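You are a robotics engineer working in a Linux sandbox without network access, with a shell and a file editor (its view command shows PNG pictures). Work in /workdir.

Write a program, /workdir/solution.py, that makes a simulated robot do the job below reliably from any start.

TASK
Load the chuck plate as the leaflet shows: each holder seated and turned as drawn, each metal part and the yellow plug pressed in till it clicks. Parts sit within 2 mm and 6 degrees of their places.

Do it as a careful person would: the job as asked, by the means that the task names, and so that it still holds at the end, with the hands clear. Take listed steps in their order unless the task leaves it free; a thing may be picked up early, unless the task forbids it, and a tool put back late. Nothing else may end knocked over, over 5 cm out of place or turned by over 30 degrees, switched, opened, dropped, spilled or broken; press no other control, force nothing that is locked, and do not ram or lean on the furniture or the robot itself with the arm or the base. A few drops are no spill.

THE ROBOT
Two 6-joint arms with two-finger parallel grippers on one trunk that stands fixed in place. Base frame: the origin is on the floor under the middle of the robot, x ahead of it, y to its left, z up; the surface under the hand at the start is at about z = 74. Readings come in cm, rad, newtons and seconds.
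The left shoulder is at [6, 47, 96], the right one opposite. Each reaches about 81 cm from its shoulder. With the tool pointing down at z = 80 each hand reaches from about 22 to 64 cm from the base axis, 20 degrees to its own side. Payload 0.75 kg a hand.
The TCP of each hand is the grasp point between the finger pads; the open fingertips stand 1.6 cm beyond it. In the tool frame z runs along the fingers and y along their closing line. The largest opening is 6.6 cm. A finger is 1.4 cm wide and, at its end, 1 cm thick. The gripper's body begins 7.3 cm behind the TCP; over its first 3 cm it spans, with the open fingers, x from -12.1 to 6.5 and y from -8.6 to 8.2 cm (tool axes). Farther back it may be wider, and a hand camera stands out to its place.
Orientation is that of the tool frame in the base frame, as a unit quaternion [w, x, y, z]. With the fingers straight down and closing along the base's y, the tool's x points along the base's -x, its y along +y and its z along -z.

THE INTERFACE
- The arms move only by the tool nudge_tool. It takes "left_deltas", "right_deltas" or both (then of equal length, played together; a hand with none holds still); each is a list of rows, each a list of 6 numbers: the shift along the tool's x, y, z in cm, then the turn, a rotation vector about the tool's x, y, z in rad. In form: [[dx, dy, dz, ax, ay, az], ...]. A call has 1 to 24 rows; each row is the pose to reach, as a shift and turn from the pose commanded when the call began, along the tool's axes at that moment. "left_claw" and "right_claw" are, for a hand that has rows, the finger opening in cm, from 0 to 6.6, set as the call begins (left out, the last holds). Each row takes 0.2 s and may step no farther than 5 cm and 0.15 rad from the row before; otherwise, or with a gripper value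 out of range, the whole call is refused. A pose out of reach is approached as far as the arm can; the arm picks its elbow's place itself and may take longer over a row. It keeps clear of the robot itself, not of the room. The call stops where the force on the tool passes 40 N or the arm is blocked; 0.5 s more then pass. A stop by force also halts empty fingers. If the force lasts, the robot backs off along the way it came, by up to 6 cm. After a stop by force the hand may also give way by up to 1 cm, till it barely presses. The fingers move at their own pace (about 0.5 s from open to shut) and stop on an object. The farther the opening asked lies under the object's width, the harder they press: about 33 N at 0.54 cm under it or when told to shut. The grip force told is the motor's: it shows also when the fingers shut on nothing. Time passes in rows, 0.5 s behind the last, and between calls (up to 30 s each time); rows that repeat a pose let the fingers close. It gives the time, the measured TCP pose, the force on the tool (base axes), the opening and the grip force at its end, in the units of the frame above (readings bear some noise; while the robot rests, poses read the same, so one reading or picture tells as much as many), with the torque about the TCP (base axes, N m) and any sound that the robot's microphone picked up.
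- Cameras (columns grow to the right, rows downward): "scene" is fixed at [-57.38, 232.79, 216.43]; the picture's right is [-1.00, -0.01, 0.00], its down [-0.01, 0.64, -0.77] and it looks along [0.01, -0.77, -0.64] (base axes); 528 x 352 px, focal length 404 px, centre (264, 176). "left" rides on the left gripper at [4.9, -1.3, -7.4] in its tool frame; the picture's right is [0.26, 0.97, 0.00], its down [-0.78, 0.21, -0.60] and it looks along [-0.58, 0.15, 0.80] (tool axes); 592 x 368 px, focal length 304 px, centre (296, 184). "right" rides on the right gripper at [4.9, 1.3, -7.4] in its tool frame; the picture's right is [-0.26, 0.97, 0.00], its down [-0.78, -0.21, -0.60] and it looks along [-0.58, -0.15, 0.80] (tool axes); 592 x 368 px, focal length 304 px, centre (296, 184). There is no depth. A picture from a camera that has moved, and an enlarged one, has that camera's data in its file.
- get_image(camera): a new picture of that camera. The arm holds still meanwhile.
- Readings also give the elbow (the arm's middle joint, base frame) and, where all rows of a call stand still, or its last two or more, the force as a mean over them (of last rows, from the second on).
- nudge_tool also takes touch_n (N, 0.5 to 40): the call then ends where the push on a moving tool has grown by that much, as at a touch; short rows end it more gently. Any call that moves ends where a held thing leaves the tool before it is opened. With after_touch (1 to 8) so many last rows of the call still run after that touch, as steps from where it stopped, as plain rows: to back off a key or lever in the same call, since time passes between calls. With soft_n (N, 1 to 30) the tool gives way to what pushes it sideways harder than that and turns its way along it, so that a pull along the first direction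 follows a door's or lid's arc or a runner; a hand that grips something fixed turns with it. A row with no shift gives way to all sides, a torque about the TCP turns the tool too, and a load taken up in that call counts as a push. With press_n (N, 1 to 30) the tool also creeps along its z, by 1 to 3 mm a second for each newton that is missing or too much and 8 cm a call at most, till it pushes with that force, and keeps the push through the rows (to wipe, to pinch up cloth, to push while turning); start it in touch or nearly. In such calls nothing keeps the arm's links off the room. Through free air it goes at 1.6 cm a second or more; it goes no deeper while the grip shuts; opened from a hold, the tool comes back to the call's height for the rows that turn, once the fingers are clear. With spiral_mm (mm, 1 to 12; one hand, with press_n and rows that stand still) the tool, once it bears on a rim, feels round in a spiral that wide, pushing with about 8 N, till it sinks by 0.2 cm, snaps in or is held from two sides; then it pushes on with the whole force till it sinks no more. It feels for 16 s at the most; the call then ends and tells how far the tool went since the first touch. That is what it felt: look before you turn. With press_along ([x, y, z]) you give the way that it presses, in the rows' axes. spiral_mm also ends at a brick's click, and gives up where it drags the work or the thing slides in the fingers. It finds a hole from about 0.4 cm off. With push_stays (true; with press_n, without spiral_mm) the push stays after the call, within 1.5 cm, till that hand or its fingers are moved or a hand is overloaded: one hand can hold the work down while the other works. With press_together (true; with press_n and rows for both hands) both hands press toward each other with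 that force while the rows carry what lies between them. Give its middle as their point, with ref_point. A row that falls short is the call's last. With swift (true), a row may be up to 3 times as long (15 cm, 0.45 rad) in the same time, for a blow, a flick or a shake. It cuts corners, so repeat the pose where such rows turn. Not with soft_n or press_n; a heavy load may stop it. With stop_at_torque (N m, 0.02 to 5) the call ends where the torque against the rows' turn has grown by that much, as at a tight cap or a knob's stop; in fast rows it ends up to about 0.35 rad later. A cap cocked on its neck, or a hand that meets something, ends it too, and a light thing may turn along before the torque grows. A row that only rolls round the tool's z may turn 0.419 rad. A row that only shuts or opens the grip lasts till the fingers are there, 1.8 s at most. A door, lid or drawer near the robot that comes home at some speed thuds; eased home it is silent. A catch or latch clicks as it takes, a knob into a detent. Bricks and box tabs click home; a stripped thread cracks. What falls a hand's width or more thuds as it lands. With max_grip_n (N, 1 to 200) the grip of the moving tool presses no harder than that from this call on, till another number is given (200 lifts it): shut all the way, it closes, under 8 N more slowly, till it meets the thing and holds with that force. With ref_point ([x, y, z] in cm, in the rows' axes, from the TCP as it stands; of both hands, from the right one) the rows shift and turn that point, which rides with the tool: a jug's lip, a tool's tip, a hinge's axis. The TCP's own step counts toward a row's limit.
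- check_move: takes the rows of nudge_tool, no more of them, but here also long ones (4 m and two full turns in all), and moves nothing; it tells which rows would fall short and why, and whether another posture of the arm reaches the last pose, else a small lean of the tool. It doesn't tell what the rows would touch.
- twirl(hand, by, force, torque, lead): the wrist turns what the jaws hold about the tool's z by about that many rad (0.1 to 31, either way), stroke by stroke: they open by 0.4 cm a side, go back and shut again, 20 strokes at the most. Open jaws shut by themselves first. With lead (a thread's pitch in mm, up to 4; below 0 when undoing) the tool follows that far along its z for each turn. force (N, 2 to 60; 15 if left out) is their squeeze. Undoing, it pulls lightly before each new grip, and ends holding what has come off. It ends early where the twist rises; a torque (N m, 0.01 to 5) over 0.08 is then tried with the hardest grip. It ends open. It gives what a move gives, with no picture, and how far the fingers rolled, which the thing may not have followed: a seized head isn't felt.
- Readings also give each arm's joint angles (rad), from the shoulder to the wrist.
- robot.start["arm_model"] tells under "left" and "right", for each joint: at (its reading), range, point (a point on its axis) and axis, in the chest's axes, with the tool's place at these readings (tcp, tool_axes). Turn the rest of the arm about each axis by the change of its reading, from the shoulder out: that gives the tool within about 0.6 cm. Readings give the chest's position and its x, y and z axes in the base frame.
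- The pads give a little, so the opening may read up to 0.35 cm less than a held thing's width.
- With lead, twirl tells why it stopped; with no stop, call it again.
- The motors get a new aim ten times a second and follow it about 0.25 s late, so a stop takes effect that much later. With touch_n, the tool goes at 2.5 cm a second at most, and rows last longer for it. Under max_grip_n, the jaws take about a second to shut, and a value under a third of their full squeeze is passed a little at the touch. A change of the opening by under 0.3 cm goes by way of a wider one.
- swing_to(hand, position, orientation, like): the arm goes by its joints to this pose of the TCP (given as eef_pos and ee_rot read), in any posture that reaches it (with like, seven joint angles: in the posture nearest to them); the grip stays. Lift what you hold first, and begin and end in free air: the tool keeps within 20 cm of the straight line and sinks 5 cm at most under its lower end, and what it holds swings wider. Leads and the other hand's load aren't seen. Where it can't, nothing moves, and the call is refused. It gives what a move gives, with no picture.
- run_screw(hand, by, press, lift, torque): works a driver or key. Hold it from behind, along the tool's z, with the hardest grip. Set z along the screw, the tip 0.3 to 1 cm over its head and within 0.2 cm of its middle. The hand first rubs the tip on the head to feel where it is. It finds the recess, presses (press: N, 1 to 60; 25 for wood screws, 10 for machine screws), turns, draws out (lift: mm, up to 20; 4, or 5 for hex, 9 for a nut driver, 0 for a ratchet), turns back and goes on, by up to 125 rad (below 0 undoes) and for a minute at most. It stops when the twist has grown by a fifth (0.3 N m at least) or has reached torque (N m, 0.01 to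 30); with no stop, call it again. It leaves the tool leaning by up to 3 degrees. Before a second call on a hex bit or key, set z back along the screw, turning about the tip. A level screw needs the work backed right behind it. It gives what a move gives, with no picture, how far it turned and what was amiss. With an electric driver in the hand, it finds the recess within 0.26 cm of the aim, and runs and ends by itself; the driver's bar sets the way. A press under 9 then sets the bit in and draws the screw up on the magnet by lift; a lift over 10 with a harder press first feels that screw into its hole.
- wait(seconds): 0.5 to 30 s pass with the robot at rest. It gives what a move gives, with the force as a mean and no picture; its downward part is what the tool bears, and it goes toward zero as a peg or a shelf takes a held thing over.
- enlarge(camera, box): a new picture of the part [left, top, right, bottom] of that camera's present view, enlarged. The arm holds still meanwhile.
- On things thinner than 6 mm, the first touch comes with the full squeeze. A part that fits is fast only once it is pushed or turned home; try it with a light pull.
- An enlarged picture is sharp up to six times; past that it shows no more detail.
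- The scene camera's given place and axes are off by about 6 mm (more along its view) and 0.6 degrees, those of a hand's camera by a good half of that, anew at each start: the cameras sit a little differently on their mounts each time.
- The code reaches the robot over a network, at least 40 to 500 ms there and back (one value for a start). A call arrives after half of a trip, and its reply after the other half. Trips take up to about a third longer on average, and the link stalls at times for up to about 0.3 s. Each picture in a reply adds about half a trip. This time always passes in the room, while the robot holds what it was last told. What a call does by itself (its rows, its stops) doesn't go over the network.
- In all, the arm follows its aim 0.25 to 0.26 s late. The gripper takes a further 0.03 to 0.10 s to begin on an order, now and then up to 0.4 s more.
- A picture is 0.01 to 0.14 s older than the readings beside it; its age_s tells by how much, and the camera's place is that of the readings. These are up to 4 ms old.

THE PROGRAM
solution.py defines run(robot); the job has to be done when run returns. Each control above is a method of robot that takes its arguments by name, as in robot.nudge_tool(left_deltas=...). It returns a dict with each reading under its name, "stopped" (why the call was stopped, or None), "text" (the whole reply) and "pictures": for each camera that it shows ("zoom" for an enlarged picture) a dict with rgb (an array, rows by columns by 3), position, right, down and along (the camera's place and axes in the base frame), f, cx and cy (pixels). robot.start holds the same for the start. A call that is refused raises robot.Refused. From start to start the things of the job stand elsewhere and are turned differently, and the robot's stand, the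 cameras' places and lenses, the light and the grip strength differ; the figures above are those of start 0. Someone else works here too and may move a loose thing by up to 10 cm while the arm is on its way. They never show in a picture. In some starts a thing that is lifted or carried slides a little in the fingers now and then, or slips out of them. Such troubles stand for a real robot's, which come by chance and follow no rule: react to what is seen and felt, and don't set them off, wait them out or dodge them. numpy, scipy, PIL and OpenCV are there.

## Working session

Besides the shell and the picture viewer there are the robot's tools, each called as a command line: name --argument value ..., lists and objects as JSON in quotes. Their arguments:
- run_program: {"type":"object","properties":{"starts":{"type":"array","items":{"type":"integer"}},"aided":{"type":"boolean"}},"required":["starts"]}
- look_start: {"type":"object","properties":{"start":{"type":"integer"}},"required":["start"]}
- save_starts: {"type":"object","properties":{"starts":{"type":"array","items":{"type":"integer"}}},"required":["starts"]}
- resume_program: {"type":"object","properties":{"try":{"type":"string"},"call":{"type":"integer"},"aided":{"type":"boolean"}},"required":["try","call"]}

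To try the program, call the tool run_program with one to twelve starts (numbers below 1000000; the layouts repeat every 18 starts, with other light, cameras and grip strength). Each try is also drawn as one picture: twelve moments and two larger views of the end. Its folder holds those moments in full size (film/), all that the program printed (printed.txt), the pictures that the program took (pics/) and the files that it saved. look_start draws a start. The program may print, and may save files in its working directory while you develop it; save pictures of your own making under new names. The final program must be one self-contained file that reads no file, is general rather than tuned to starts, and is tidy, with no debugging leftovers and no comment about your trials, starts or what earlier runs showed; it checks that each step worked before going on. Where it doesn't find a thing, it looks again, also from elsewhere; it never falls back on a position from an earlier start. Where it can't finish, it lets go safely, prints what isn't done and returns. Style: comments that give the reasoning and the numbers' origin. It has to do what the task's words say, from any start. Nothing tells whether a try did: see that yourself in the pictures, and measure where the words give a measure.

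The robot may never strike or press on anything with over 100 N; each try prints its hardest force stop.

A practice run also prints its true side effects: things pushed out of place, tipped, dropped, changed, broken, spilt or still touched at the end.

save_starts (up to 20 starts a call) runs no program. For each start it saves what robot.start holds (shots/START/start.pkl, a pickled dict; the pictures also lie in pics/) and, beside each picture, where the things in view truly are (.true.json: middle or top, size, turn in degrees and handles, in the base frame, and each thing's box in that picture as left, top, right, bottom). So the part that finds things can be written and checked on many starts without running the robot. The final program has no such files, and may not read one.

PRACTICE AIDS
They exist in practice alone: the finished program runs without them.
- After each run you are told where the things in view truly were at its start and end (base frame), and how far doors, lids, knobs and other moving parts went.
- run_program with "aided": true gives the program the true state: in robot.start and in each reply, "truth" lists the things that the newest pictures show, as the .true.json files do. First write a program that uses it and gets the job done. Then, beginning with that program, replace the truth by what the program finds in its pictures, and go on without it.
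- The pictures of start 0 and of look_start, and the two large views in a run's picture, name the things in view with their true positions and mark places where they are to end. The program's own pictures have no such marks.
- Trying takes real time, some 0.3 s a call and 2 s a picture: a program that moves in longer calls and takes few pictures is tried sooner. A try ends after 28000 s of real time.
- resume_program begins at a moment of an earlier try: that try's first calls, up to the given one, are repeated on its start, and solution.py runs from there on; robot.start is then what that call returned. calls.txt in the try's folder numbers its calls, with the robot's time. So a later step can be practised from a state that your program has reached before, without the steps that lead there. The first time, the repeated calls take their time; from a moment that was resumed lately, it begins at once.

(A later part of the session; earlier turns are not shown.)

```bash
cd /workdir && cat src/g_plan.py
```

```text
# ----------------------------------------------------------------------------------------------
# Planning.  One grasp has to suit both the place where a thing is taken and that where it is put.
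# If none does, because the thing lies on its side or on the other arm's half of the table, it is
# set down on the way and gripped anew.  What lies too far off for a sound grasp is first dragged
# nearer, or else moved a short way with a makeshift one.
# ----------------------------------------------------------------------------------------------

BACK_OFF, LIFT = 6.0, 6.0   # the open hand comes and goes along its fingers, a load straight up
LEG = 4.0                   # the cost of one leg; a lean of 40 degrees costs 1
BARRED = 12.0               # the cost of a grasp that has no room at all
REGULAR, MAKESHIFT, DRAG, HELD = range(4)           # a grasp's uses; HELD is that of a load in hand
LOOSE_SOLIDS = [kind.shape.solids for kind in KINDS]

Leg = collections.namedtuple('Leg', 'arm grasp width use site last')


def opening_for(width):
    return np.minimum(OPEN, width + 2.2)


def within(points, x, y):
    """Whether each set of points lies wholly between the limits."""
    return ((points[..., :2] > [x[0], y[0]]) & (points[..., :2] < [x[1], y[1]])).all((-1, -2))


def unlikeness(A, B, radius):
    """How far poses are apart, with a turn counted by its arc at the radius."""
    return norm(step_between(A, B) * np.repeat([1, radius], 3))


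def clear_of_board(points):
    """The points raised to the plate's top, so that the board under them is no obstacle."""
    return np.maximum(points, [-np.inf, -np.inf, 1.55])


def drag_sites(thing, standing):
    """Poses to which a thing can be dragged in a straight line, if it rests on a flat face."""
    floor = carry(thing.pose, thing.shape.corners)[:, 2].min()
    on_board = floor > TABLE_Z / 2
    on_spigot = thing.kind is HOLDER and thing.pose[2, 2] > 0.5
    if floor > 0.5 or np.abs(thing.pose[2, :3]).max() < 0.99 or on_spigot:
        return np.zeros((0, 4, 4))
    steps = grid(np.arange(-12, 7, 1.5), np.arange(-24, 25, 3), [0],
                 [0], [0], np.arange(-90, 91, 15) * DEG)
    limits = (BOARD_X, BOARD_Y) if on_board else (SAFE_X, SAFE_Y)
    steps = steps[within(carry(stepped(thing.pose, steps), thing.shape.corners), *limits)]
    for share in np.linspace(0, 1, 13):
        points = carry(stepped(thing.pose, share * steps), thing.kind.skin)
        room = gaps(clear_of_board(points) if on_board else points, screens_of(standing), 1.0)
        # It may touch something at first, but then has to draw away from it.
        first = room.min(initial=1) if share == 0 else first
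        steps = steps[room > min(first - 0.2 + 1.5 * share, 0.7)]
    return stepped(thing.pose, steps)


def stopovers(thing, standing):
    """Poses on the board in which a thing could be set down, and what speaks against each."""
    kind, obstacles = thing.kind, screens_of(standing)
    spots = grid(*(np.arange(low + 3, high - 2, 3) for low, high in (BOARD_X, BOARD_Y)), [0])
    spots = spots[gaps(spots[:, None] + np.outer([3.1, 4.5, 7], EZ), obstacles) > 2.9]
    # The plug lies on its flange and on the rim of its knob, and so 12 degrees past level.
    spins, tilt = (yaws(360, 30), 102 * DEG) if kind is PLUG else (yaws(360, 20), 90 * DEG)
    # Of two like sides, the one that is now higher stays up.  A holder would topple off its
    # spigot, so it stands only in the rack or in a chuck.
    turns = np.vstack([spins @ about(EX, np.copysign(tilt, thing.pose[2, 1])),
                       spins @ about(EY, np.copysign(tilt, -thing.pose[2, 0]))]
                      + [spins] * (kind is not HOLDER))
    rises = -(kind.shape.corners @ turns[:, 2].T).min(0)
    sites = pose(spots[:, None] + np.outer(rises, EZ), turns).reshape(-1, 4, 4)
    points = carry(sites, kind.skin[::3])
    sites = sites[within(points, BOARD_X, BOARD_Y)
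                  & (gaps(clear_of_board(points), obstacles, 1.5) >= 1.5)]
    if kind is not HOLDER:
        return sites, 0.5 + 2 * (kind is PLUG) * (sites[:, 2, 2] < 0.5)     # there it may roll
    holes = np.vstack([pose(hole + 0.56 * EZ, spins) for hole in RACK_HOLES]
                      + [pose(top + SEATS[HOLDER] * EZ, yaws(360, 90)) for top in CHUCKS.values()])
    holes = holes[gaps(carry(holes, kind.skin), obstacles[1:]) > 1.0]
    return np.vstack([sites, holes]), np.r_[np.full(len(sites), 0.5), np.zeros(len(holes))]


def stations(tools, whence=None):
    """Poses that the hand passes on its way to and from each of the tool's poses: empty along its
    fingers, and with its load from above, or dragging it from `whence`.
    """
    empty = drawn_back(tools[:, None], BACK_OFF * np.array([0, 0.5, 0.25, 1]))
    if whence is None:
        return np.hstack([empty, raised(tools[:, None], LIFT * np.array([0.5, 1]))])
    steps = np.arange(1, 6)[:, None] / 6 * step_between(tools, whence)[:, None]
    return np.hstack([empty, stepped(tools[:, None], steps)])


def strain(arm, tools, weights, lifting=True):
    """The cost of a tool's poses for their lean, and for the arm's limits of reach and strength."""
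    postures = arm.posture_for(tools)
    spare, costs = arm.leeway(postures), np.full(len(tools), np.inf)
    some = spare > 0
    postures, lean = postures[some], np.arccos(np.clip(-tools[some, 2, 2], -1, 1))
    weights, lifting = (np.broadcast_to(each, len(tools))[some] for each in (weights, lifting))
    burdens = burden(postures, weights)
    heavy = np.clip(1 + (burdens - arm.strength) / 0.04, 0, 1)
    # What is too heavy for the shoulder has to be raised by the elbow, which needs bend to
    # spare, and be folded in by the wrist, which has to relieve the shoulder enough.
    folded = postures * [1, 1, 1, 0, 0, 1] + [0, 0, -0.15, 0.8, JOINTS_HIGH[4], 0]
    # A lift of 6 cm takes 0.2 rad of bend, so from 0.8 rad it ends at the least bend allowed.
    lift = (0.5 * heavy + 5 * heavy ** 3 * np.exp((0.8 - postures[:, 2]) / 0.08)
            + 60 * (burden(folded, weights) - arm.strength + 0.01).clip(0))
    # The more burden and the straighter the elbow, the more force the joints' friction feigns.
    # The robot begins to stop for it where this ratio is about 1.1.
    feigned = np.exp((burdens / np.sqrt(postures[:, 2]) - 1.08) / 0.08)
    costs[some] = ((lean / (40 * DEG)) ** 2 + 2 * np.exp(-spare[some] / 0.12) + feigned
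                   + 0.5 * heavy + 10 * (burdens - arm.strength).clip(0) + lifting * lift)
    return costs


class Plan:
    """The cheapest way to bring a thing to one of the goals: its `cost`, and its `legs`.

    A table holds the cost of each grasp of each arm at each site: the start, the goals, the
    stopovers.  It begins with reach and lean alone; the slow test for clearance is added to the
    most promising entries until the best way passes through none but tested ones.
    """

    def __init__(self, cell, thing, goals, banned=(), direct=False):
        self.arms, self.thing, self.kind = cell.arms, thing, thing.kind
        self.goals, self.banned = goals, banned
        self.obstacles = [cell.obstacles(arm, [thing], with_other_arm=False) for arm in cell.arms]
        self.sites, self.ends, self.first_drag = np.array([thing.pose, *goals]), 1 + len(goals), 0
        self.risks, self.known = np.zeros(self.ends), {}
        others = cell.standing([thing, cell.board])
        self.corners = np.vstack([carry(body.pose, body.shape.corners)
                                  for body in others or [cell.board]])
        for height in (0, 3, 6):            # a goal is barred while another thing is in or over it
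            points = carry(raised(goals, height), self.kind.skin)
            self.risks[1:][gaps(points, screens_of(others)) < -0.25] = np.inf
        self.grasps, self.widths = self.kind.grasps, self.kind.widths
        self.uses = np.full(len(self.grasps), REGULAR)
        self.drawbacks = 0.3 * (self.widths > 5.5)              # the open hand is barely wider
        self.carrier = cell.carrier(thing)
        if self.carrier:
            self.add_grasps(HELD, self.carrier.gripped, inverse(self.carrier.in_hand)[None], [0])
        self.solve()
        if self.cost > 2.5 * LEG and not direct:                # a way of two legs may be cheaper
            easy = self.carrier or self.easiest_start() < 0.75 * LEG
            self.add_sites(*stopovers(thing, cell.standing([thing])))
            if easy:
                self.solve()
            if not self.carrier and (not easy or self.cost > 7 * LEG):
                self.first_drag, sites = len(self.sites), drag_sites(thing, cell.standing([thing]))
                self.add_sites(sites, np.full(len(sites), 0.5))
                uses = [MAKESHIFT] + [DRAG] * (len(sites) > 0)
                for use, number, face in itertools.product(uses, (0, 1), self.kind.faces):
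                    self.add_grasps(use, face[1], *self.makeshifts(use, number, *face))
                self.solve()

    def add_sites(self, sites, risks):
        self.sites, self.risks = np.vstack([self.sites, sites]), np.r_[self.risks, risks]

    def add_grasps(self, use, width, grasps, drawbacks):
        self.grasps = np.vstack([self.grasps, grasps])
        self.drawbacks = np.r_[self.drawbacks, drawbacks]
        self.uses = np.r_[self.uses, [use] * len(grasps)]
        self.widths = np.r_[self.widths, [width] * len(grasps)]

    def crowding(self, number, tools, widths, at_goal=False):
        """The cost of an arm's grasps for what is near the hand; `tools` lists their stations."""
        arm, obstacles = self.arms[number], self.obstacles[number]
        postures = arm.posture_for(tools)
        usable = (arm.leeway(postures).min(1) > -0.05) & (np.ptp(postures, axis=1).max(1) < 0.9)
        for other, T in self.banned:
            if other is arm:
                usable &= unlikeness(tools[:, 0], T, 3) > 1.5
        costs = np.full(len(tools), np.inf)
        loose = [obstacle for obstacle in obstacles if obstacle[0] in LOOSE_SOLIDS]
        for width in np.unique(widths[usable]):
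            some = usable & (widths == width)
            fingers, rest = arm.skin(postures[some], opening_for(width))
            # A corner may reach in between the points of the palm's skin.
            pokes = gaps(carry(inverse(tools[some]), self.corners), [(PALM_SOLIDS, pose())])
            # The fingers may come within millimetres of what is fixed, or what they fit a part to.
            costs[some] = BARRED * (np.exp(-np.minimum(gaps(rest, obstacles), pokes).min(1) / 0.55)
                                    + np.exp(-gaps(fingers, [] if at_goal else loose).min(1) / 0.28)
                                    + np.exp(-gaps(fingers, obstacles).min(1) / 0.11))
        return costs

    def easiest_start(self):
        columns = np.argsort(self.costs[0])[:40]
        self.test(0 * columns, columns)
        return self.costs[0, columns].min()

    def makeshifts(self, use, number, axis, width, low, high):
        """Grasps for a thing that is hard to get at: anywhere on a pair of faces, and up to 28
        degrees askew.  They are sampled ever more narrowly round the best samples so far.
        """
        arm, thing, weight = self.arms[number], self.thing, self.kind.weight * (use != DRAG)
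        hand = np.vstack([PALM_SKIN] + [carry(T, FINGER_SKIN)
                                        for T in finger_frames(opening_for(width))])
        upward = thing.pose[2, :3] - axis * (axis @ thing.pose[2, :3])
        # The pads' place on the faces, the skew, the lean about the closing line, and the side.
        samples, tried = RANDOM.uniform(-1, 1, (6000, 7)), []
        for spread in np.outer([0.12, 0.08, 0.04, 0.02, 0], [3, 3, 3, 3, 3, 1, 0]):
            places = low + (high - low) * (samples[:, :3] + 1) / 2
            skews = 28 * DEG * samples[:, 3:5] / norm(samples[:, 3:5]).clip(1)[:, None]
            axes = (turn(np.cross(EY, axis) * np.pi / 2) @ about(EZ, np.pi * (samples[:, 6] > 0))
                    @ about(EY, 1.1 * np.pi * samples[:, 5]) @ turn(skews @ [EX, EZ]))
            grasps = drawn_back(pose(places, axes), PAD)
            # A load swivels if its weight hangs beside the pads' line, as it does at 15 N cm.  And
            # it may slide down by half a cm, which pads near its upper edge cannot afford.
            twists = weight * norm(np.cross(places - thing.kind.centre, axis))
            depths = np.min((np.abs(np.where(upward > 0, high, low) - places) + RIM)
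                            / (np.abs(upward) + 1e-4), 1)
            drawbacks = (1 + (norm(skews) / (15 * DEG)) ** 2 + (twists / 5) ** 2
                         + (use != DRAG) * (0.5 + 4 * np.exp((RIM - depths) / 0.5)))
            tools = thing.pose @ grasps
            costs = strain(arm, tools, weight) + drawbacks + 1000 * (tools[:, 2, 2] > 0)
            some = np.argsort(costs)[:min(250, (costs < 1000).sum())]
            # Askew, the open hand may graze the thing itself.
            room = gaps(carry(grasps[some], hand), [(thing.shape.solids, pose())])
            grazing = BARRED * np.exp(-room / 0.12)
            costs = costs[some] + grazing + self.crowding(
                number, stations(tools[some])[:, :2], np.full(len(some), width))
            tried.append((costs, grasps[some], drawbacks[some] + grazing))
            if not len(some):
                break
            best = samples[some[np.argsort(costs)[:20]]]
            samples = np.clip(RANDOM.choice(best, 300) + RANDOM.normal(0, spread, (300, 7)), -1, 1)
        # Which one suits the other end of a leg is not known yet, so unlike ones are picked.
        (costs, grasps, drawbacks), picked = map(np.concatenate, zip(*tried)), []
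        while len(picked) < 8 and costs.min(initial=np.inf) < 3 * BARRED:
            picked.append(costs.argmin())
            costs[unlikeness(grasps, grasps[picked[-1]], 5) < 1] = np.inf
        return grasps[picked], drawbacks[picked]

    def test(self, sites, columns):
        """Adds their crowding to entries of the table.  Like poses of the tool are tested once."""
        fresh = ~self.tested[sites, columns] & np.isfinite(self.costs[sites, columns])
        self.tested[sites, columns] = True
        numbers, grasps = np.divmod(columns, len(self.grasps))
        cases = np.c_[numbers, (sites > 0) & (sites < self.ends), self.uses[grasps] == DRAG]
        for number, at_goal, dragging in np.unique(cases[fresh], axis=0):
            some = fresh & (cases == (number, at_goal, dragging)).all(1)
            chosen, widths = self.grasps[grasps[some]], self.widths[grasps[some]]
            whence = self.sites[0] @ chosen if dragging else None
            tools = stations(self.sites[sites[some]] @ chosen, whence)
            keys = [(number, dragging, width, *T.round(2).flat)
                    for T, width in zip(tools[:, 0], widths)]
            new = list({key: k for k, key in enumerate(keys) if key not in self.known}.values())
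            if new:
                costs = self.crowding(number, tools[new], widths[new], at_goal)
                costs[costs >= BARRED] = np.inf
                self.known.update(zip([keys[k] for k in new], costs))
            self.costs[sites[some], columns[some]] += [self.known[key] for key in keys]

    def tabulate(self):
        """A row for each site; the columns are the grasps of one arm, then those of the other."""
        tools, count = self.sites[:, None] @ self.grasps, len(self.grasps)
        # Ruling out at once what would put the palm through the table saves most of the work.
        floor = (self.kind.shape.corners @ self.sites[:, 2, :3].T).min(0) + self.sites[:, 2, 3]
        lowest = (tools[..., 2, :] @ np.c_[np.vstack(PALM), np.ones(8 * len(PALM))].T).min(-1)
        usable = (tools[..., 2, 2] < 0) & (lowest > np.minimum(floor, 0)[:, None] - 0.2)
        usable[1:self.ends, self.uses == MAKESHIFT] = False
        usable[1:self.first_drag, self.uses == DRAG] = False
        costs = np.full((2, *usable.shape), np.inf, np.float32)
        rows, columns = np.nonzero(usable)
        weights = self.kind.weight * (self.uses[columns] != DRAG)
        for arm, table in zip(self.arms, costs):
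            table[usable] = strain(arm, tools[usable], weights, (rows == 0) | (rows >= self.ends))
        # The poorer a grasp, the less far the thing should be moved and turned with it.
        moves = (0.06 * norm((self.sites - self.sites[0])[:, :3, 3])
                 + 1 - self.sites[:, 2, :3] @ self.sites[0, 2, :3])
        costs += self.risks[:, None] + self.drawbacks + np.outer(moves, self.uses != REGULAR)
        self.costs, self.tested = np.hstack(costs), np.zeros((len(self.sites), 2 * count), bool)
        if self.carrier:
            self.costs[0], self.tested[0] = np.inf, True
            self.costs[0, (1 + self.arms.index(self.carrier)) * count - 1] = 0

    def solve(self):
        self.tabulate()
        self.cost, self.legs, rows = np.inf, [], np.arange(len(self.sites))
        for batch in range(40, 2000, 20):
            # The least costs from the start to each site and grasp, and from each to a goal.
            to_site = np.where(rows == 0, 0, np.inf).astype(np.float32)
            from_site = np.where((rows > 0) & (rows < self.ends), 0, np.inf).astype(np.float32)
            for _ in range(5):
                to_grasp = (to_site[:, None] + self.costs).min(0) + LEG
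                from_grasp = (from_site[:, None] + self.costs).min(0) + LEG
                to_site = np.minimum(to_site, (to_grasp + self.costs).min(1))
                from_site = np.minimum(from_site, (from_grasp + self.costs).min(1))
            if np.isinf(from_site[0]):
                return
            site, legs, entries = 0, [], []
            while from_site[site] > 0:
                column = (from_grasp + self.costs[site]).argmin()
                entries.append((site, column))
                site = (from_site + self.costs[:, column]).argmin()
                entries.append((site, column))
                number, k = divmod(column, len(self.grasps))
                legs.append(Leg(self.arms[number], self.grasps[k], self.widths[k], self.uses[k],
                                self.sites[site], site < self.ends))
            if all(self.tested[entry] for entry in entries):
                self.cost, self.legs = from_site[0], legs
                return
            through = self.costs + np.minimum(to_site[:, None] + from_grasp,
                                              from_site[:, None] + to_grasp)
            through[self.tested] = np.inf
            through[:self.ends] -= LEG              # a flaw at an end rules out most ways at once
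            through[tuple(zip(*entries))] -= 100
            self.test(*np.divmod(np.argsort(through, None)[:batch], through.shape[1]))
```

```bash
cd /workdir && cat src/h_job.py
```

```text
# ----------------------------------------------------------------------------------------------
# The job.
# ----------------------------------------------------------------------------------------------

class Goal:
    """A place that the leaflet shows filled, and all the poses in which a thing fills it."""

    def __init__(self, kind, chuck, quarter_turns=0):
        self.kind, self.chuck = kind, chuck
        seat = pose(CHUCKS[chuck], about(EZ, quarter_turns * np.pi / 2))
        if kind in SEATS:
            self.holder, self.pose = None, raised(seat, SEATS[kind])
        else:
            self.holder = next(goal for goal in HOLDER_GOALS if goal.chuck == chuck)
            self.pose = in_holder(kind, self.holder.pose)
        self.poses = self.pose @ pose(axes=yaws(360, 30 if kind is PLUG else 180))

    def holds(self, thing):
        """Whether the thing looks to be here.  A single look can be 5 mm off along its line of
        sight; that the thing is truly home has to be felt and heard as it goes in.
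        """
        shift, angle = difference(self.pose, thing.pose)
        if self.kind is PLUG:
            angle = np.arccos(min(thing.pose[2, 2], 1))
        return thing.kind is self.kind and shift < 0.7 and angle < 8 * DEG


# The leaflet's steps: the holders, with the one in chuck 2 across the others; the parts; the plug.
HOLDER_GOALS = [Goal(HOLDER, 1), Goal(HOLDER, 2, quarter_turns=1), Goal(HOLDER, 4)]
STEPS = [HOLDER_GOALS, [Goal(SLIT_BLOCK, 1), Goal(COMB, 2), Goal(PUNCH, 4)], [Goal(PLUG, 3)]]
GOALS = sum(STEPS, [])
# Seven things with up to four legs each, and rounds to spare; a kind that keeps failing is left.
MOST_ROUNDS, MOST_SETBACKS = 45, 9
# A part can land on a holder's cheeks, 1.16 cm short of its seat; nothing else stops that low.
LAST_EDGE = 0.9
CATCH = 12                  # N; the push at which a catch mostly takes


def mouth_of(kind, site):
    """How high over a site a thing enters its bore or slot; 0 if it is just set down there."""
    in_bore = site[2, 2] > 0.99 and norm((BORES - site[:3, 3])[:, :2]).min() < 0.3
    return in_bore * (kind.foot - SEATS[kind] if kind in SEATS else SLOT_RIM - SLOT_FLOOR)


def entered(thing, sites):
    """Whether a thing with a catch is in at a site already, and has only to be pushed home."""
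    steps = step_between(sites, thing.pose)
    near = (norm(steps[..., :3]) < 1.3) & (norm(steps[..., 3:]) < 16 * DEG)
    return near & (thing.kind is not HOLDER)


def lies(site):
    return abs(site[2, 2]) < 0.5


def has_slid(arm, leg):
    """Whether the load sits so far from the leg's grasp that the hand may lack room at its site."""
    shift, angle = difference(inverse(leg.grasp), arm.in_hand)
    return shift > 0.5 or angle > 6 * DEG


def between_pads(kind, T, width):
    """A thing's pose in the tool's frame, once the pads have squared and centred it."""
    axis, _, low, high = max((face for face in kind.faces if face[1] == width),
                             key=lambda face: abs(T[1, :3] @ face[0]))
    axis = T[:3, :3] @ axis
    T = pose(PAD * EZ, turn(np.cross(axis, EY) * np.sign(axis[1]))) @ pose(-PAD * EZ) @ T
    return pose(-carry(T, (low + high) / 2) * EY) @ T


class Job:
    def __init__(self, robot):
        self.cell = Cell(robot)
        self.reached = set()                        # the goals at which a thing has gone home
        self.fitted = {}                            # for those that still hold one, that thing
        self.banned = []                            # grasps that failed, each with its arm
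        self.setbacks = collections.Counter()       # for each kind
        self.taken_at = None                        # the tool's pose at the last grip

    # -- knowing where things are --------------------------------------------------------------

    def missing(self):
        kinds = [thing.kind for thing in self.cell.things]
        return [kind for kind in KINDS for _ in range(kind.count - kinds.count(kind))]

    def loose(self):
        return [thing for thing in self.cell.things if thing not in self.fitted.values()]

    def note_fitted(self):
        """A thing that is home sits more exactly than any look can tell."""
        self.fitted = {goal: thing for goal in self.reached for thing in self.cell.things
                       if goal.holds(thing)}
        for goal, thing in self.fitted.items():
            thing.pose = goal.pose

    def confirm(self, shots):
        """Strikes off each thing whose place the shots show plainly, but without it."""
        cell = self.cell
        for thing in cell.standing([cell.board, cell.leaflet]):
            before = thing.pose
            if cell.refit(thing, shots, doubt(0.15, 1), [9] if thing in self.loose() else []):
                if len(shots) == 1 and difference(before, thing.pose)[0] < 0.5:
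                    thing.pose = before             # a glance is no better than what was known
            elif thing.seen > 25 and thing.found < 0.45 * thing.seen:
                print(cell.lose(thing, 'is no longer where it was'))
        self.note_fitted()

    def search(self, shots, middle, reach):
        """Surveys the field within `reach` of `middle`, and looks there for all that is missing."""
        cell, spots = self.cell, grid(np.arange(*FIELD_X), np.arange(*FIELD_Y), [0])
        spots = spots[norm((spots - middle)[:, :2]) < reach]
        whole = np.isinf(reach)
        arms = np.repeat(cell.arms, 6) if whole else [cell.nearer_arm(middle)] * 4
        cell.survey(spots[(spots % (4 if whole else 2) == 0).all(1)] + 2 * EZ, shots, arms)
        self.confirm(shots)
        if cell.leaflet is None:
            cell.leaflet = Search(shots, cell.standing()).leaflet(leaflet_shape())
        found = Search(shots, cell.standing()).things(self.missing(), spots)
        cell.things += found
        for thing in found:
            if thing.kind is SLIT_BLOCK:
                self.tell_ends(thing, shots)
            if thing.kind is PLUG:
                # It is round, so its y axis may be taken as level, as the fingers need it to be.
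                thing.pose = thing.pose @ pose(axes=about(EZ, np.arctan2(*thing.pose[2, 1::-1])))

    def tell_ends(self, block, shots):
        """The slit block's outline is the same upside down, so its slits have to be seen."""
        cell, close_ups = self.cell, []
        for _ in range(5):
            screens = screens_of(cell.standing([block]))
            upper, lower = sum(slit_marks(shot, block.pose, screens) for shot in shots + close_ups)
            # A fair view of the slits gives 0.0004 or more, and a plain half a twentieth of that.
            if max(upper, lower) > 2e-4 + 5 * min(upper, lower):
                break
            cell.survey(slit_faces(block.pose)[:, :, ::6, ::8].reshape(-1, 3), close_ups,
                        [cell.nearer_arm(block.pose[:3, 3])], (18, 30), steepness=(25, 80))
        if lower > upper:
            block.pose = block.pose @ pose(axes=about(EX, np.pi))

    def take_stock(self, shots=()):
        """Finds what is missing: first round where a thing was lost, then all over, twice."""
        cell, shots = self.cell, list(shots)
        if self.missing() and cell.lost_at is not None:
            self.search(shots, cell.lost_at, 15)    # others move a thing by 10 cm at most
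        for _ in range(2):
            if self.missing() or cell.leaflet is None:
                self.search(shots, np.zeros(3), np.inf)
        cell.lost_at, cell.surveyed = None, True

    # -- taking and placing --------------------------------------------------------------------

    def sight(self, arm, thing):
        cell = self.cell
        shot = cell.look(arm)
        if not cell.refit(thing, [shot], doubt(0.15, 1)):
            raise cell.lose(thing, 'is not where it was')
        return shot

    def withdraw(self, arm, width):
        """Takes all force off the arm, opens the hand and draws it back."""
        arm.load = None
        self.cell.listen(arm.nudge(np.array([arm.posture] * 2), push=np.zeros(3)))
        self.cell.listen(arm.nudge(arm.aim[None], 3, claw=opening_for(width), push=np.zeros(3)))
        self.cell.glide(arm, drawn_back(arm.tool, BACK_OFF))

    def take(self, thing, leg):
        cell, arm, planned = self.cell, leg.arm, thing.pose
        cell.handled = thing.kind
        cell.travel(cell.other(arm), PARKED)
        cell.travel(arm, arm.posture_for(drawn_back(planned @ leg.grasp, BACK_OFF)),
                    claw=opening_for(leg.width))
        self.confirm([self.sight(arm, thing)])
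        shift, angle = difference(planned, thing.pose)
        if not cell.surveyed or shift > 0.8 or angle > 10 * DEG:
            raise Stuck(f'things have moved near the {thing.kind.name}')
        try:
            cell.glide(arm, drawn_back(thing.pose @ leg.grasp, 2.5))
            self.sight(arm, thing)
            for _ in range(2):
                cell.glide(arm, thing.pose @ leg.grasp)
                if norm(step_between(thing.pose @ leg.grasp, arm.tool)[:3]) < 0.25:
                    break
            # That squeezes as hard as shutting would, but cannot shoot a slipping thing away.
            cell.listen(arm.nudge(arm.aim[None], 4, claw=leg.width - SQUEEZE, push=np.zeros(3)))
            # The pads give by 0.35 cm at most, and a skew grasp reads wider.
            if not -0.45 < arm.opening - leg.width < 0.9:
                raise cell.lose(thing, 'was not gripped')
        except Stuck:
            self.banned.append((arm, planned @ leg.grasp))
            self.withdraw(arm, leg.width)
            raise
        arm.gripped, self.taken_at = leg.width, arm.tool
        in_hand = between_pads(thing.kind, inverse(arm.tool) @ thing.pose, leg.width)
        arm.held = inverse(arm.eye) @ in_hand

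    def lift(self, arm):
        """A load that slides on the way up may still be in its bore, and would be levered out of
        the fingers by the first move aside.  So it is lifted till it is seen to be clear.
        """
        cell, thing, start = self.cell, arm.load, arm.load.pose
        cell.clicked.discard(thing.kind)
        for _ in range(3):
            cell.glide(arm, raised(arm.tool, LIFT - (thing.pose - start)[2, 3]))
            cell.look(arm)
            if (thing.pose - start)[2, 3] > mouth_of(thing.kind, start) + 0.7:
                break

    def carry_to(self, arm, *poses, **options):
        self.cell.glide(arm, *(poses @ inverse(arm.in_hand)), **options)

    def line_up(self, arm, leg, height):
        """Corrects by sight till the load's lower end is within a millimetre or so of its aim,
        which is at a height over the leg's site.
        """
        at, tip = raised(leg.site, height), pose(-arm.load.kind.foot * EZ)
        for _ in range(3):
            self.carry_to(arm, at)
            self.check_hold(arm, leg)
            error = step_between(at @ tip, arm.load.pose @ tip)
            if norm(error[:2]) < 0.13 and abs(error[2]) < 0.4 and norm(error[3:]) < 2 * DEG:
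                break

    def check_hold(self, arm, leg):
        shot = self.cell.look(arm)
        if has_slid(arm, leg):
            raise Stuck(f'the {arm.load.kind.name} has slid in the fingers')
        if leg.use == MAKESHIFT and not shot.saw_load:
            raise Stuck(f'the {arm.load.kind.name} cannot be made out in the hand')

    def sink(self, arm, site, most):
        """Lowers the load in short steps.

        The soft arm strays by a millimetre or two as it sinks, and a part has less play than that
        between the holder's cheeks.  So each step is aimed off by what the readings tell, and a
        load that lands on an edge is rubbed round lightly till it drops in.  Only once it is past
        all edges is it pushed, harder each time that it sinks no more, to a click or `most` N.
        """
        kind, clicked = arm.load.kind, self.cell.clicked
        error, lead, push, rubs = (arm.tool @ arm.in_hand - site)[:3, 3], np.zeros(3), 0, 0
        reach = site[:3, 3] - drawn_back(arm.tool, HAND)[:3, 3]
        while push <= most and rubs < 5 and not (kind in clicked and error[2] < 0.25):
            rubbing = push > 0 and error[2] > LAST_EDGE
            asides = lead + (0.1 + 0.08 * rubs) * (site[:3, :3] @ np.c_[EY, EX, -EY, -EX, 0 * EX]).T
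            asides = asides if rubbing else lead[None]
            # Steering is left to the wrist, whose friction is the least.
            aims = stepped(raised(site, max(error[2] - (0.2 if rubbing else 0.5), 0)),
                           np.c_[asides, np.cross(reach, asides) / (reach @ reach)])
            self.carry_to(arm, *aims, push=-push * EZ, pace=0.15 if rubbing else 0.25)
            before, error = error, (arm.tool @ arm.in_hand - site)[:3, 3]
            stalled = error[2] > before[2] - 0.15
            if error[2] > LAST_EDGE:
                lead = np.clip(lead - 0.6 * error * [1, 1, 0], -0.4, 0.4)
                push, rubs = 3 * stalled, rubs + stalled
            else:
                lead, push = np.zeros(3), push + 4 * stalled
            if kind in clicked:
                most = min(most, CATCH)             # it is home, whatever the readings say

    def lower(self, arm, tool):
        """Lowers the hand gently towards a pose below it till the load rests, however it hangs."""
        heights = [np.inf, np.inf, (arm.tool - tool)[2, 3]]
        while -1 < heights[-1] < heights[-3] - 0.4:
            self.cell.glide(arm, raised(tool, heights[-1] - 0.8), push=-3 * EZ)
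            heights.append((arm.tool - tool)[2, 3])
        arm.load.pose = arm.tool @ arm.in_hand

    def place(self, arm, leg):
        """Brings the load onto or into a site; tells whether its catch clicked, if it has one."""
        cell, thing, site = self.cell, arm.load, leg.site
        if lies(site):
            cell.travel(arm, arm.posture_for(raised(site @ leg.grasp, LIFT)))
            cell.look(arm)
            self.lower(arm, site @ leg.grasp)
            return True
        mouth, in_it = mouth_of(thing.kind, site), entered(thing, site)
        clicking = mouth > 0 and thing.kind is not HOLDER
        if not in_it:
            cell.travel(arm, arm.posture_for(raised(site, mouth + 2.8) @ inverse(arm.in_hand)))
            self.check_hold(arm, leg)
        for attempt in range(4):
            height = (thing.pose - site)[2, 3]
            # Every other try goes on from where the last one ended, with what a look has told.
            if height > mouth + 0.3 or attempt % 2 == 0 and height > 0.3 and not in_it:
                self.line_up(arm, leg, mouth + 0.7)
            with reported(Stopped):
                self.sink(arm, site, CATCH + 16 if clicking else 8)
            cell.look(arm)
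            in_it = False
            home = not clicking or thing.kind in cell.clicked
            # A holder that is not square on its chuck's prisms stands up to 0.5 cm high.
            down = (thing.pose - site)[2, 3] < (0.3 if mouth and not clicking else 0.6)
            if down and (home or attempt):
                return home
        raise Stuck(f'the {thing.kind.name} would not go into its place')

    def release(self, arm, thing):
        self.withdraw(arm, arm.gripped)
        self.sight(arm, thing)

    def put_down(self, arm):
        """Sets the load down: on a free place, else where it was taken, else where it is."""
        thing, sites = arm.load, stopovers(arm.load, self.cell.standing())[0]
        for _ in range(3):
            for leg in Plan(self.cell, thing, sites, direct=True).legs:
                sites = sites[norm((sites - leg.site)[:, :3, 3]) > 5]
                with reported():
                    self.place(arm, leg)
                    self.release(arm, thing)
            if not arm.load:
                return
        with reported():
            self.cell.travel(arm, arm.posture_for(raised(self.taken_at, LIFT)))
        self.lower(arm, raised(arm.tool, TABLE_Z - arm.tool[2, 3]))
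        self.release(arm, thing)

    # -- the order of things -------------------------------------------------------------------

    def plan(self, thing, goals, direct=False):
        sites = np.vstack([goal.poses for goal in goals])
        if entered(thing, sites).any():
            sites = sites[entered(thing, sites)]
        return Plan(self.cell, thing, sites, self.banned, direct)

    def with_room_made(self, plan):
        """The plan; or one that first takes a neighbour away, if that makes it much easier."""
        cell, thing = self.cell, plan.thing
        for other in self.loose() if plan.cost > 7 * LEG else ():
            if 0 < norm((other.pose - thing.pose)[:3, 3]) < 14:     # the hand is 17 cm wide
                cell.things.remove(other)
                without = Plan(cell, thing, plan.goals, self.banned)
                cell.things.append(other)
                if without.cost < plan.cost - 2.5 * LEG:
                    sites = stopovers(other, cell.standing([other]))[0]
                    sites = sites[norm((sites - thing.pose)[:, :3, 3]) > 20]
                    aside = Plan(cell, other, sites, self.banned)
                    if aside.legs:
                        return aside
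        return plan

    def next_plan(self, in_order):
        """A plan for a thing of the leaflet's earliest step that can be worked on; or None."""
        for step in STEPS:
            goals = [goal for goal in step if goal not in self.fitted
                     and (goal.holder is None or goal.holder in self.fitted)
                     and self.setbacks[goal.kind] < MOST_SETBACKS]
            things = [thing for thing in self.loose()
                      if any(goal.kind is thing.kind for goal in goals)]
            plans = {(thing, goal): self.plan(thing, [goal], direct=True)
                     for thing in things for goal in goals if goal.kind is thing.kind}
            if step is HOLDER_GOALS and plans:
                # The holders are alike, so they are dealt out as suits the arms best, and those
                # that are easy to get go first, which makes room for the others.
                deal = min((list(zip(things, order)) for order in itertools.permutations(goals)),
                           key=lambda pairs: sum(min(plans[pair].cost, 14) for pair in pairs))
                plan = min((plans[pair] for pair in deal), key=lambda plan: plan.cost)
                if plan.cost < 2.5 * LEG:
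                    return plan
                things.sort(key=lambda thing: thing.pose[0, 3])
            elif plans:
                # Each part that is fitted stands in the way of the next, so the hardest goes first.
                things = [thing for thing, _ in sorted(plans, key=lambda pair: -plans[pair].cost)]
            for thing in things:
                its_goals = [goal for goal in goals if goal.kind is thing.kind]
                plan = self.with_room_made(self.plan(thing, its_goals))
                if plan.legs:
                    return plan
            if in_order and not all(goal in self.fitted for goal in step):
                return None

    def deliver(self, arm, plan):
        """Carries the load to the end of the plan's first leg; tells whether it went home there."""
        cell, thing, leg = self.cell, plan.thing, plan.legs[0]
        if not (leg.last and entered(thing, leg.site)):
            self.lift(arm)
        for _ in range(4):
            if has_slid(arm, leg):
                legs = Plan(cell, thing, plan.goals, self.banned).legs
                if not legs and not lies(leg.site):
                    raise Stuck(f'the {thing.kind.name} sits too badly in the hand')
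                leg = legs[0] if legs else leg
            with reported():
                return self.place(arm, leg)
            if not arm.load:
                break
        raise Stuck(f'the {thing.kind.name} has not reached its place')

    def carry_out(self, plan):
        """Does a plan's first leg.  What follows is planned anew from how the thing then lies."""
        thing, leg = plan.thing, plan.legs[0]
        arm, home = leg.arm, False
        ends = [(arm, thing.pose @ leg.grasp), (arm, leg.site @ leg.grasp)]
        # What has left its goal has to be felt going home anew.
        self.reached = {goal for goal in self.reached
                        if goal in self.fitted or goal.kind is not thing.kind}
        self.take(thing, leg)
        if leg.use == DRAG:
            with reported():
                self.cell.glide(arm, leg.site @ leg.grasp, push=np.zeros(3))
                home = True
            thing.pose = arm.tool @ inverse(leg.grasp)
        else:
            try:
                arm.load = thing
                home = self.deliver(arm, plan)
            except Stuck:
                self.banned += ends if arm.load else []
                raise
        self.reached |= {goal for goal in GOALS if home and goal.holds(thing)}
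        self.release(arm, thing)
        if not home:
            self.banned.append(ends[1])
            raise Stuck(f'the {thing.kind.name} has not gone home')

    def inspect(self):
        """Looks over the plate with both hands; tells whether all that was fitted still sits."""
        cell, shots, count = self.cell, [], len(self.fitted)
        if count:
            cell.survey(np.vstack([carry(thing.pose, thing.shape.points[::12])
                                   for thing in self.fitted.values()]), shots, cell.arms, (22, 34),
                        steepness=(35, 70))
            self.confirm(shots)
        return len(self.fitted) == count

    def free_hands(self):
        for arm in self.cell.arms:
            if arm.load:
                self.put_down(arm)

    def work(self, in_order):
        """One go at the job, from the first look till nothing more can be done."""
        cell, self.banned, self.setbacks = self.cell, [], collections.Counter()
        self.free_hands()
        self.take_stock([cell.find_board()])
        for _ in range(MOST_ROUNDS):
            plan = None
            try:
                self.free_hands()
                if not cell.surveyed:
                    self.take_stock()
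                self.note_fitted()
                plan = self.next_plan(in_order)
                if plan:
                    self.carry_out(plan)
                elif self.inspect():
                    return
            except Stuck as trouble:
                print(trouble)
                self.setbacks[plan and plan.thing.kind] += 1

    def finish(self):
        """Lets go of any load, takes the hands out of the way and tells what is not done."""
        with reported():
            self.free_hands()
        for arm in self.cell.arms:
            with reported():
                self.cell.travel(arm, PARKED)
        undone = [f'the {goal.kind.name} at chuck {goal.chuck}'
                  for goal in GOALS if goal not in self.fitted]
        print('Not done: ' + ', '.join(undone) if undone else 'The chuck plate is loaded.')


def run(robot):
    job = Job(robot)
    try:
        # Where a go ends short, something may have been seen or learnt wrongly, so the next one
        # begins afresh.  Only the last leaves out steps, to do at least what can be done.
        for in_order in (True, True, False):
            if len(job.fitted) < len(GOALS):
                with reported((Stuck, robot.Refused, np.linalg.LinAlgError)):
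                    job.work(in_order)
    finally:
        job.finish()
```

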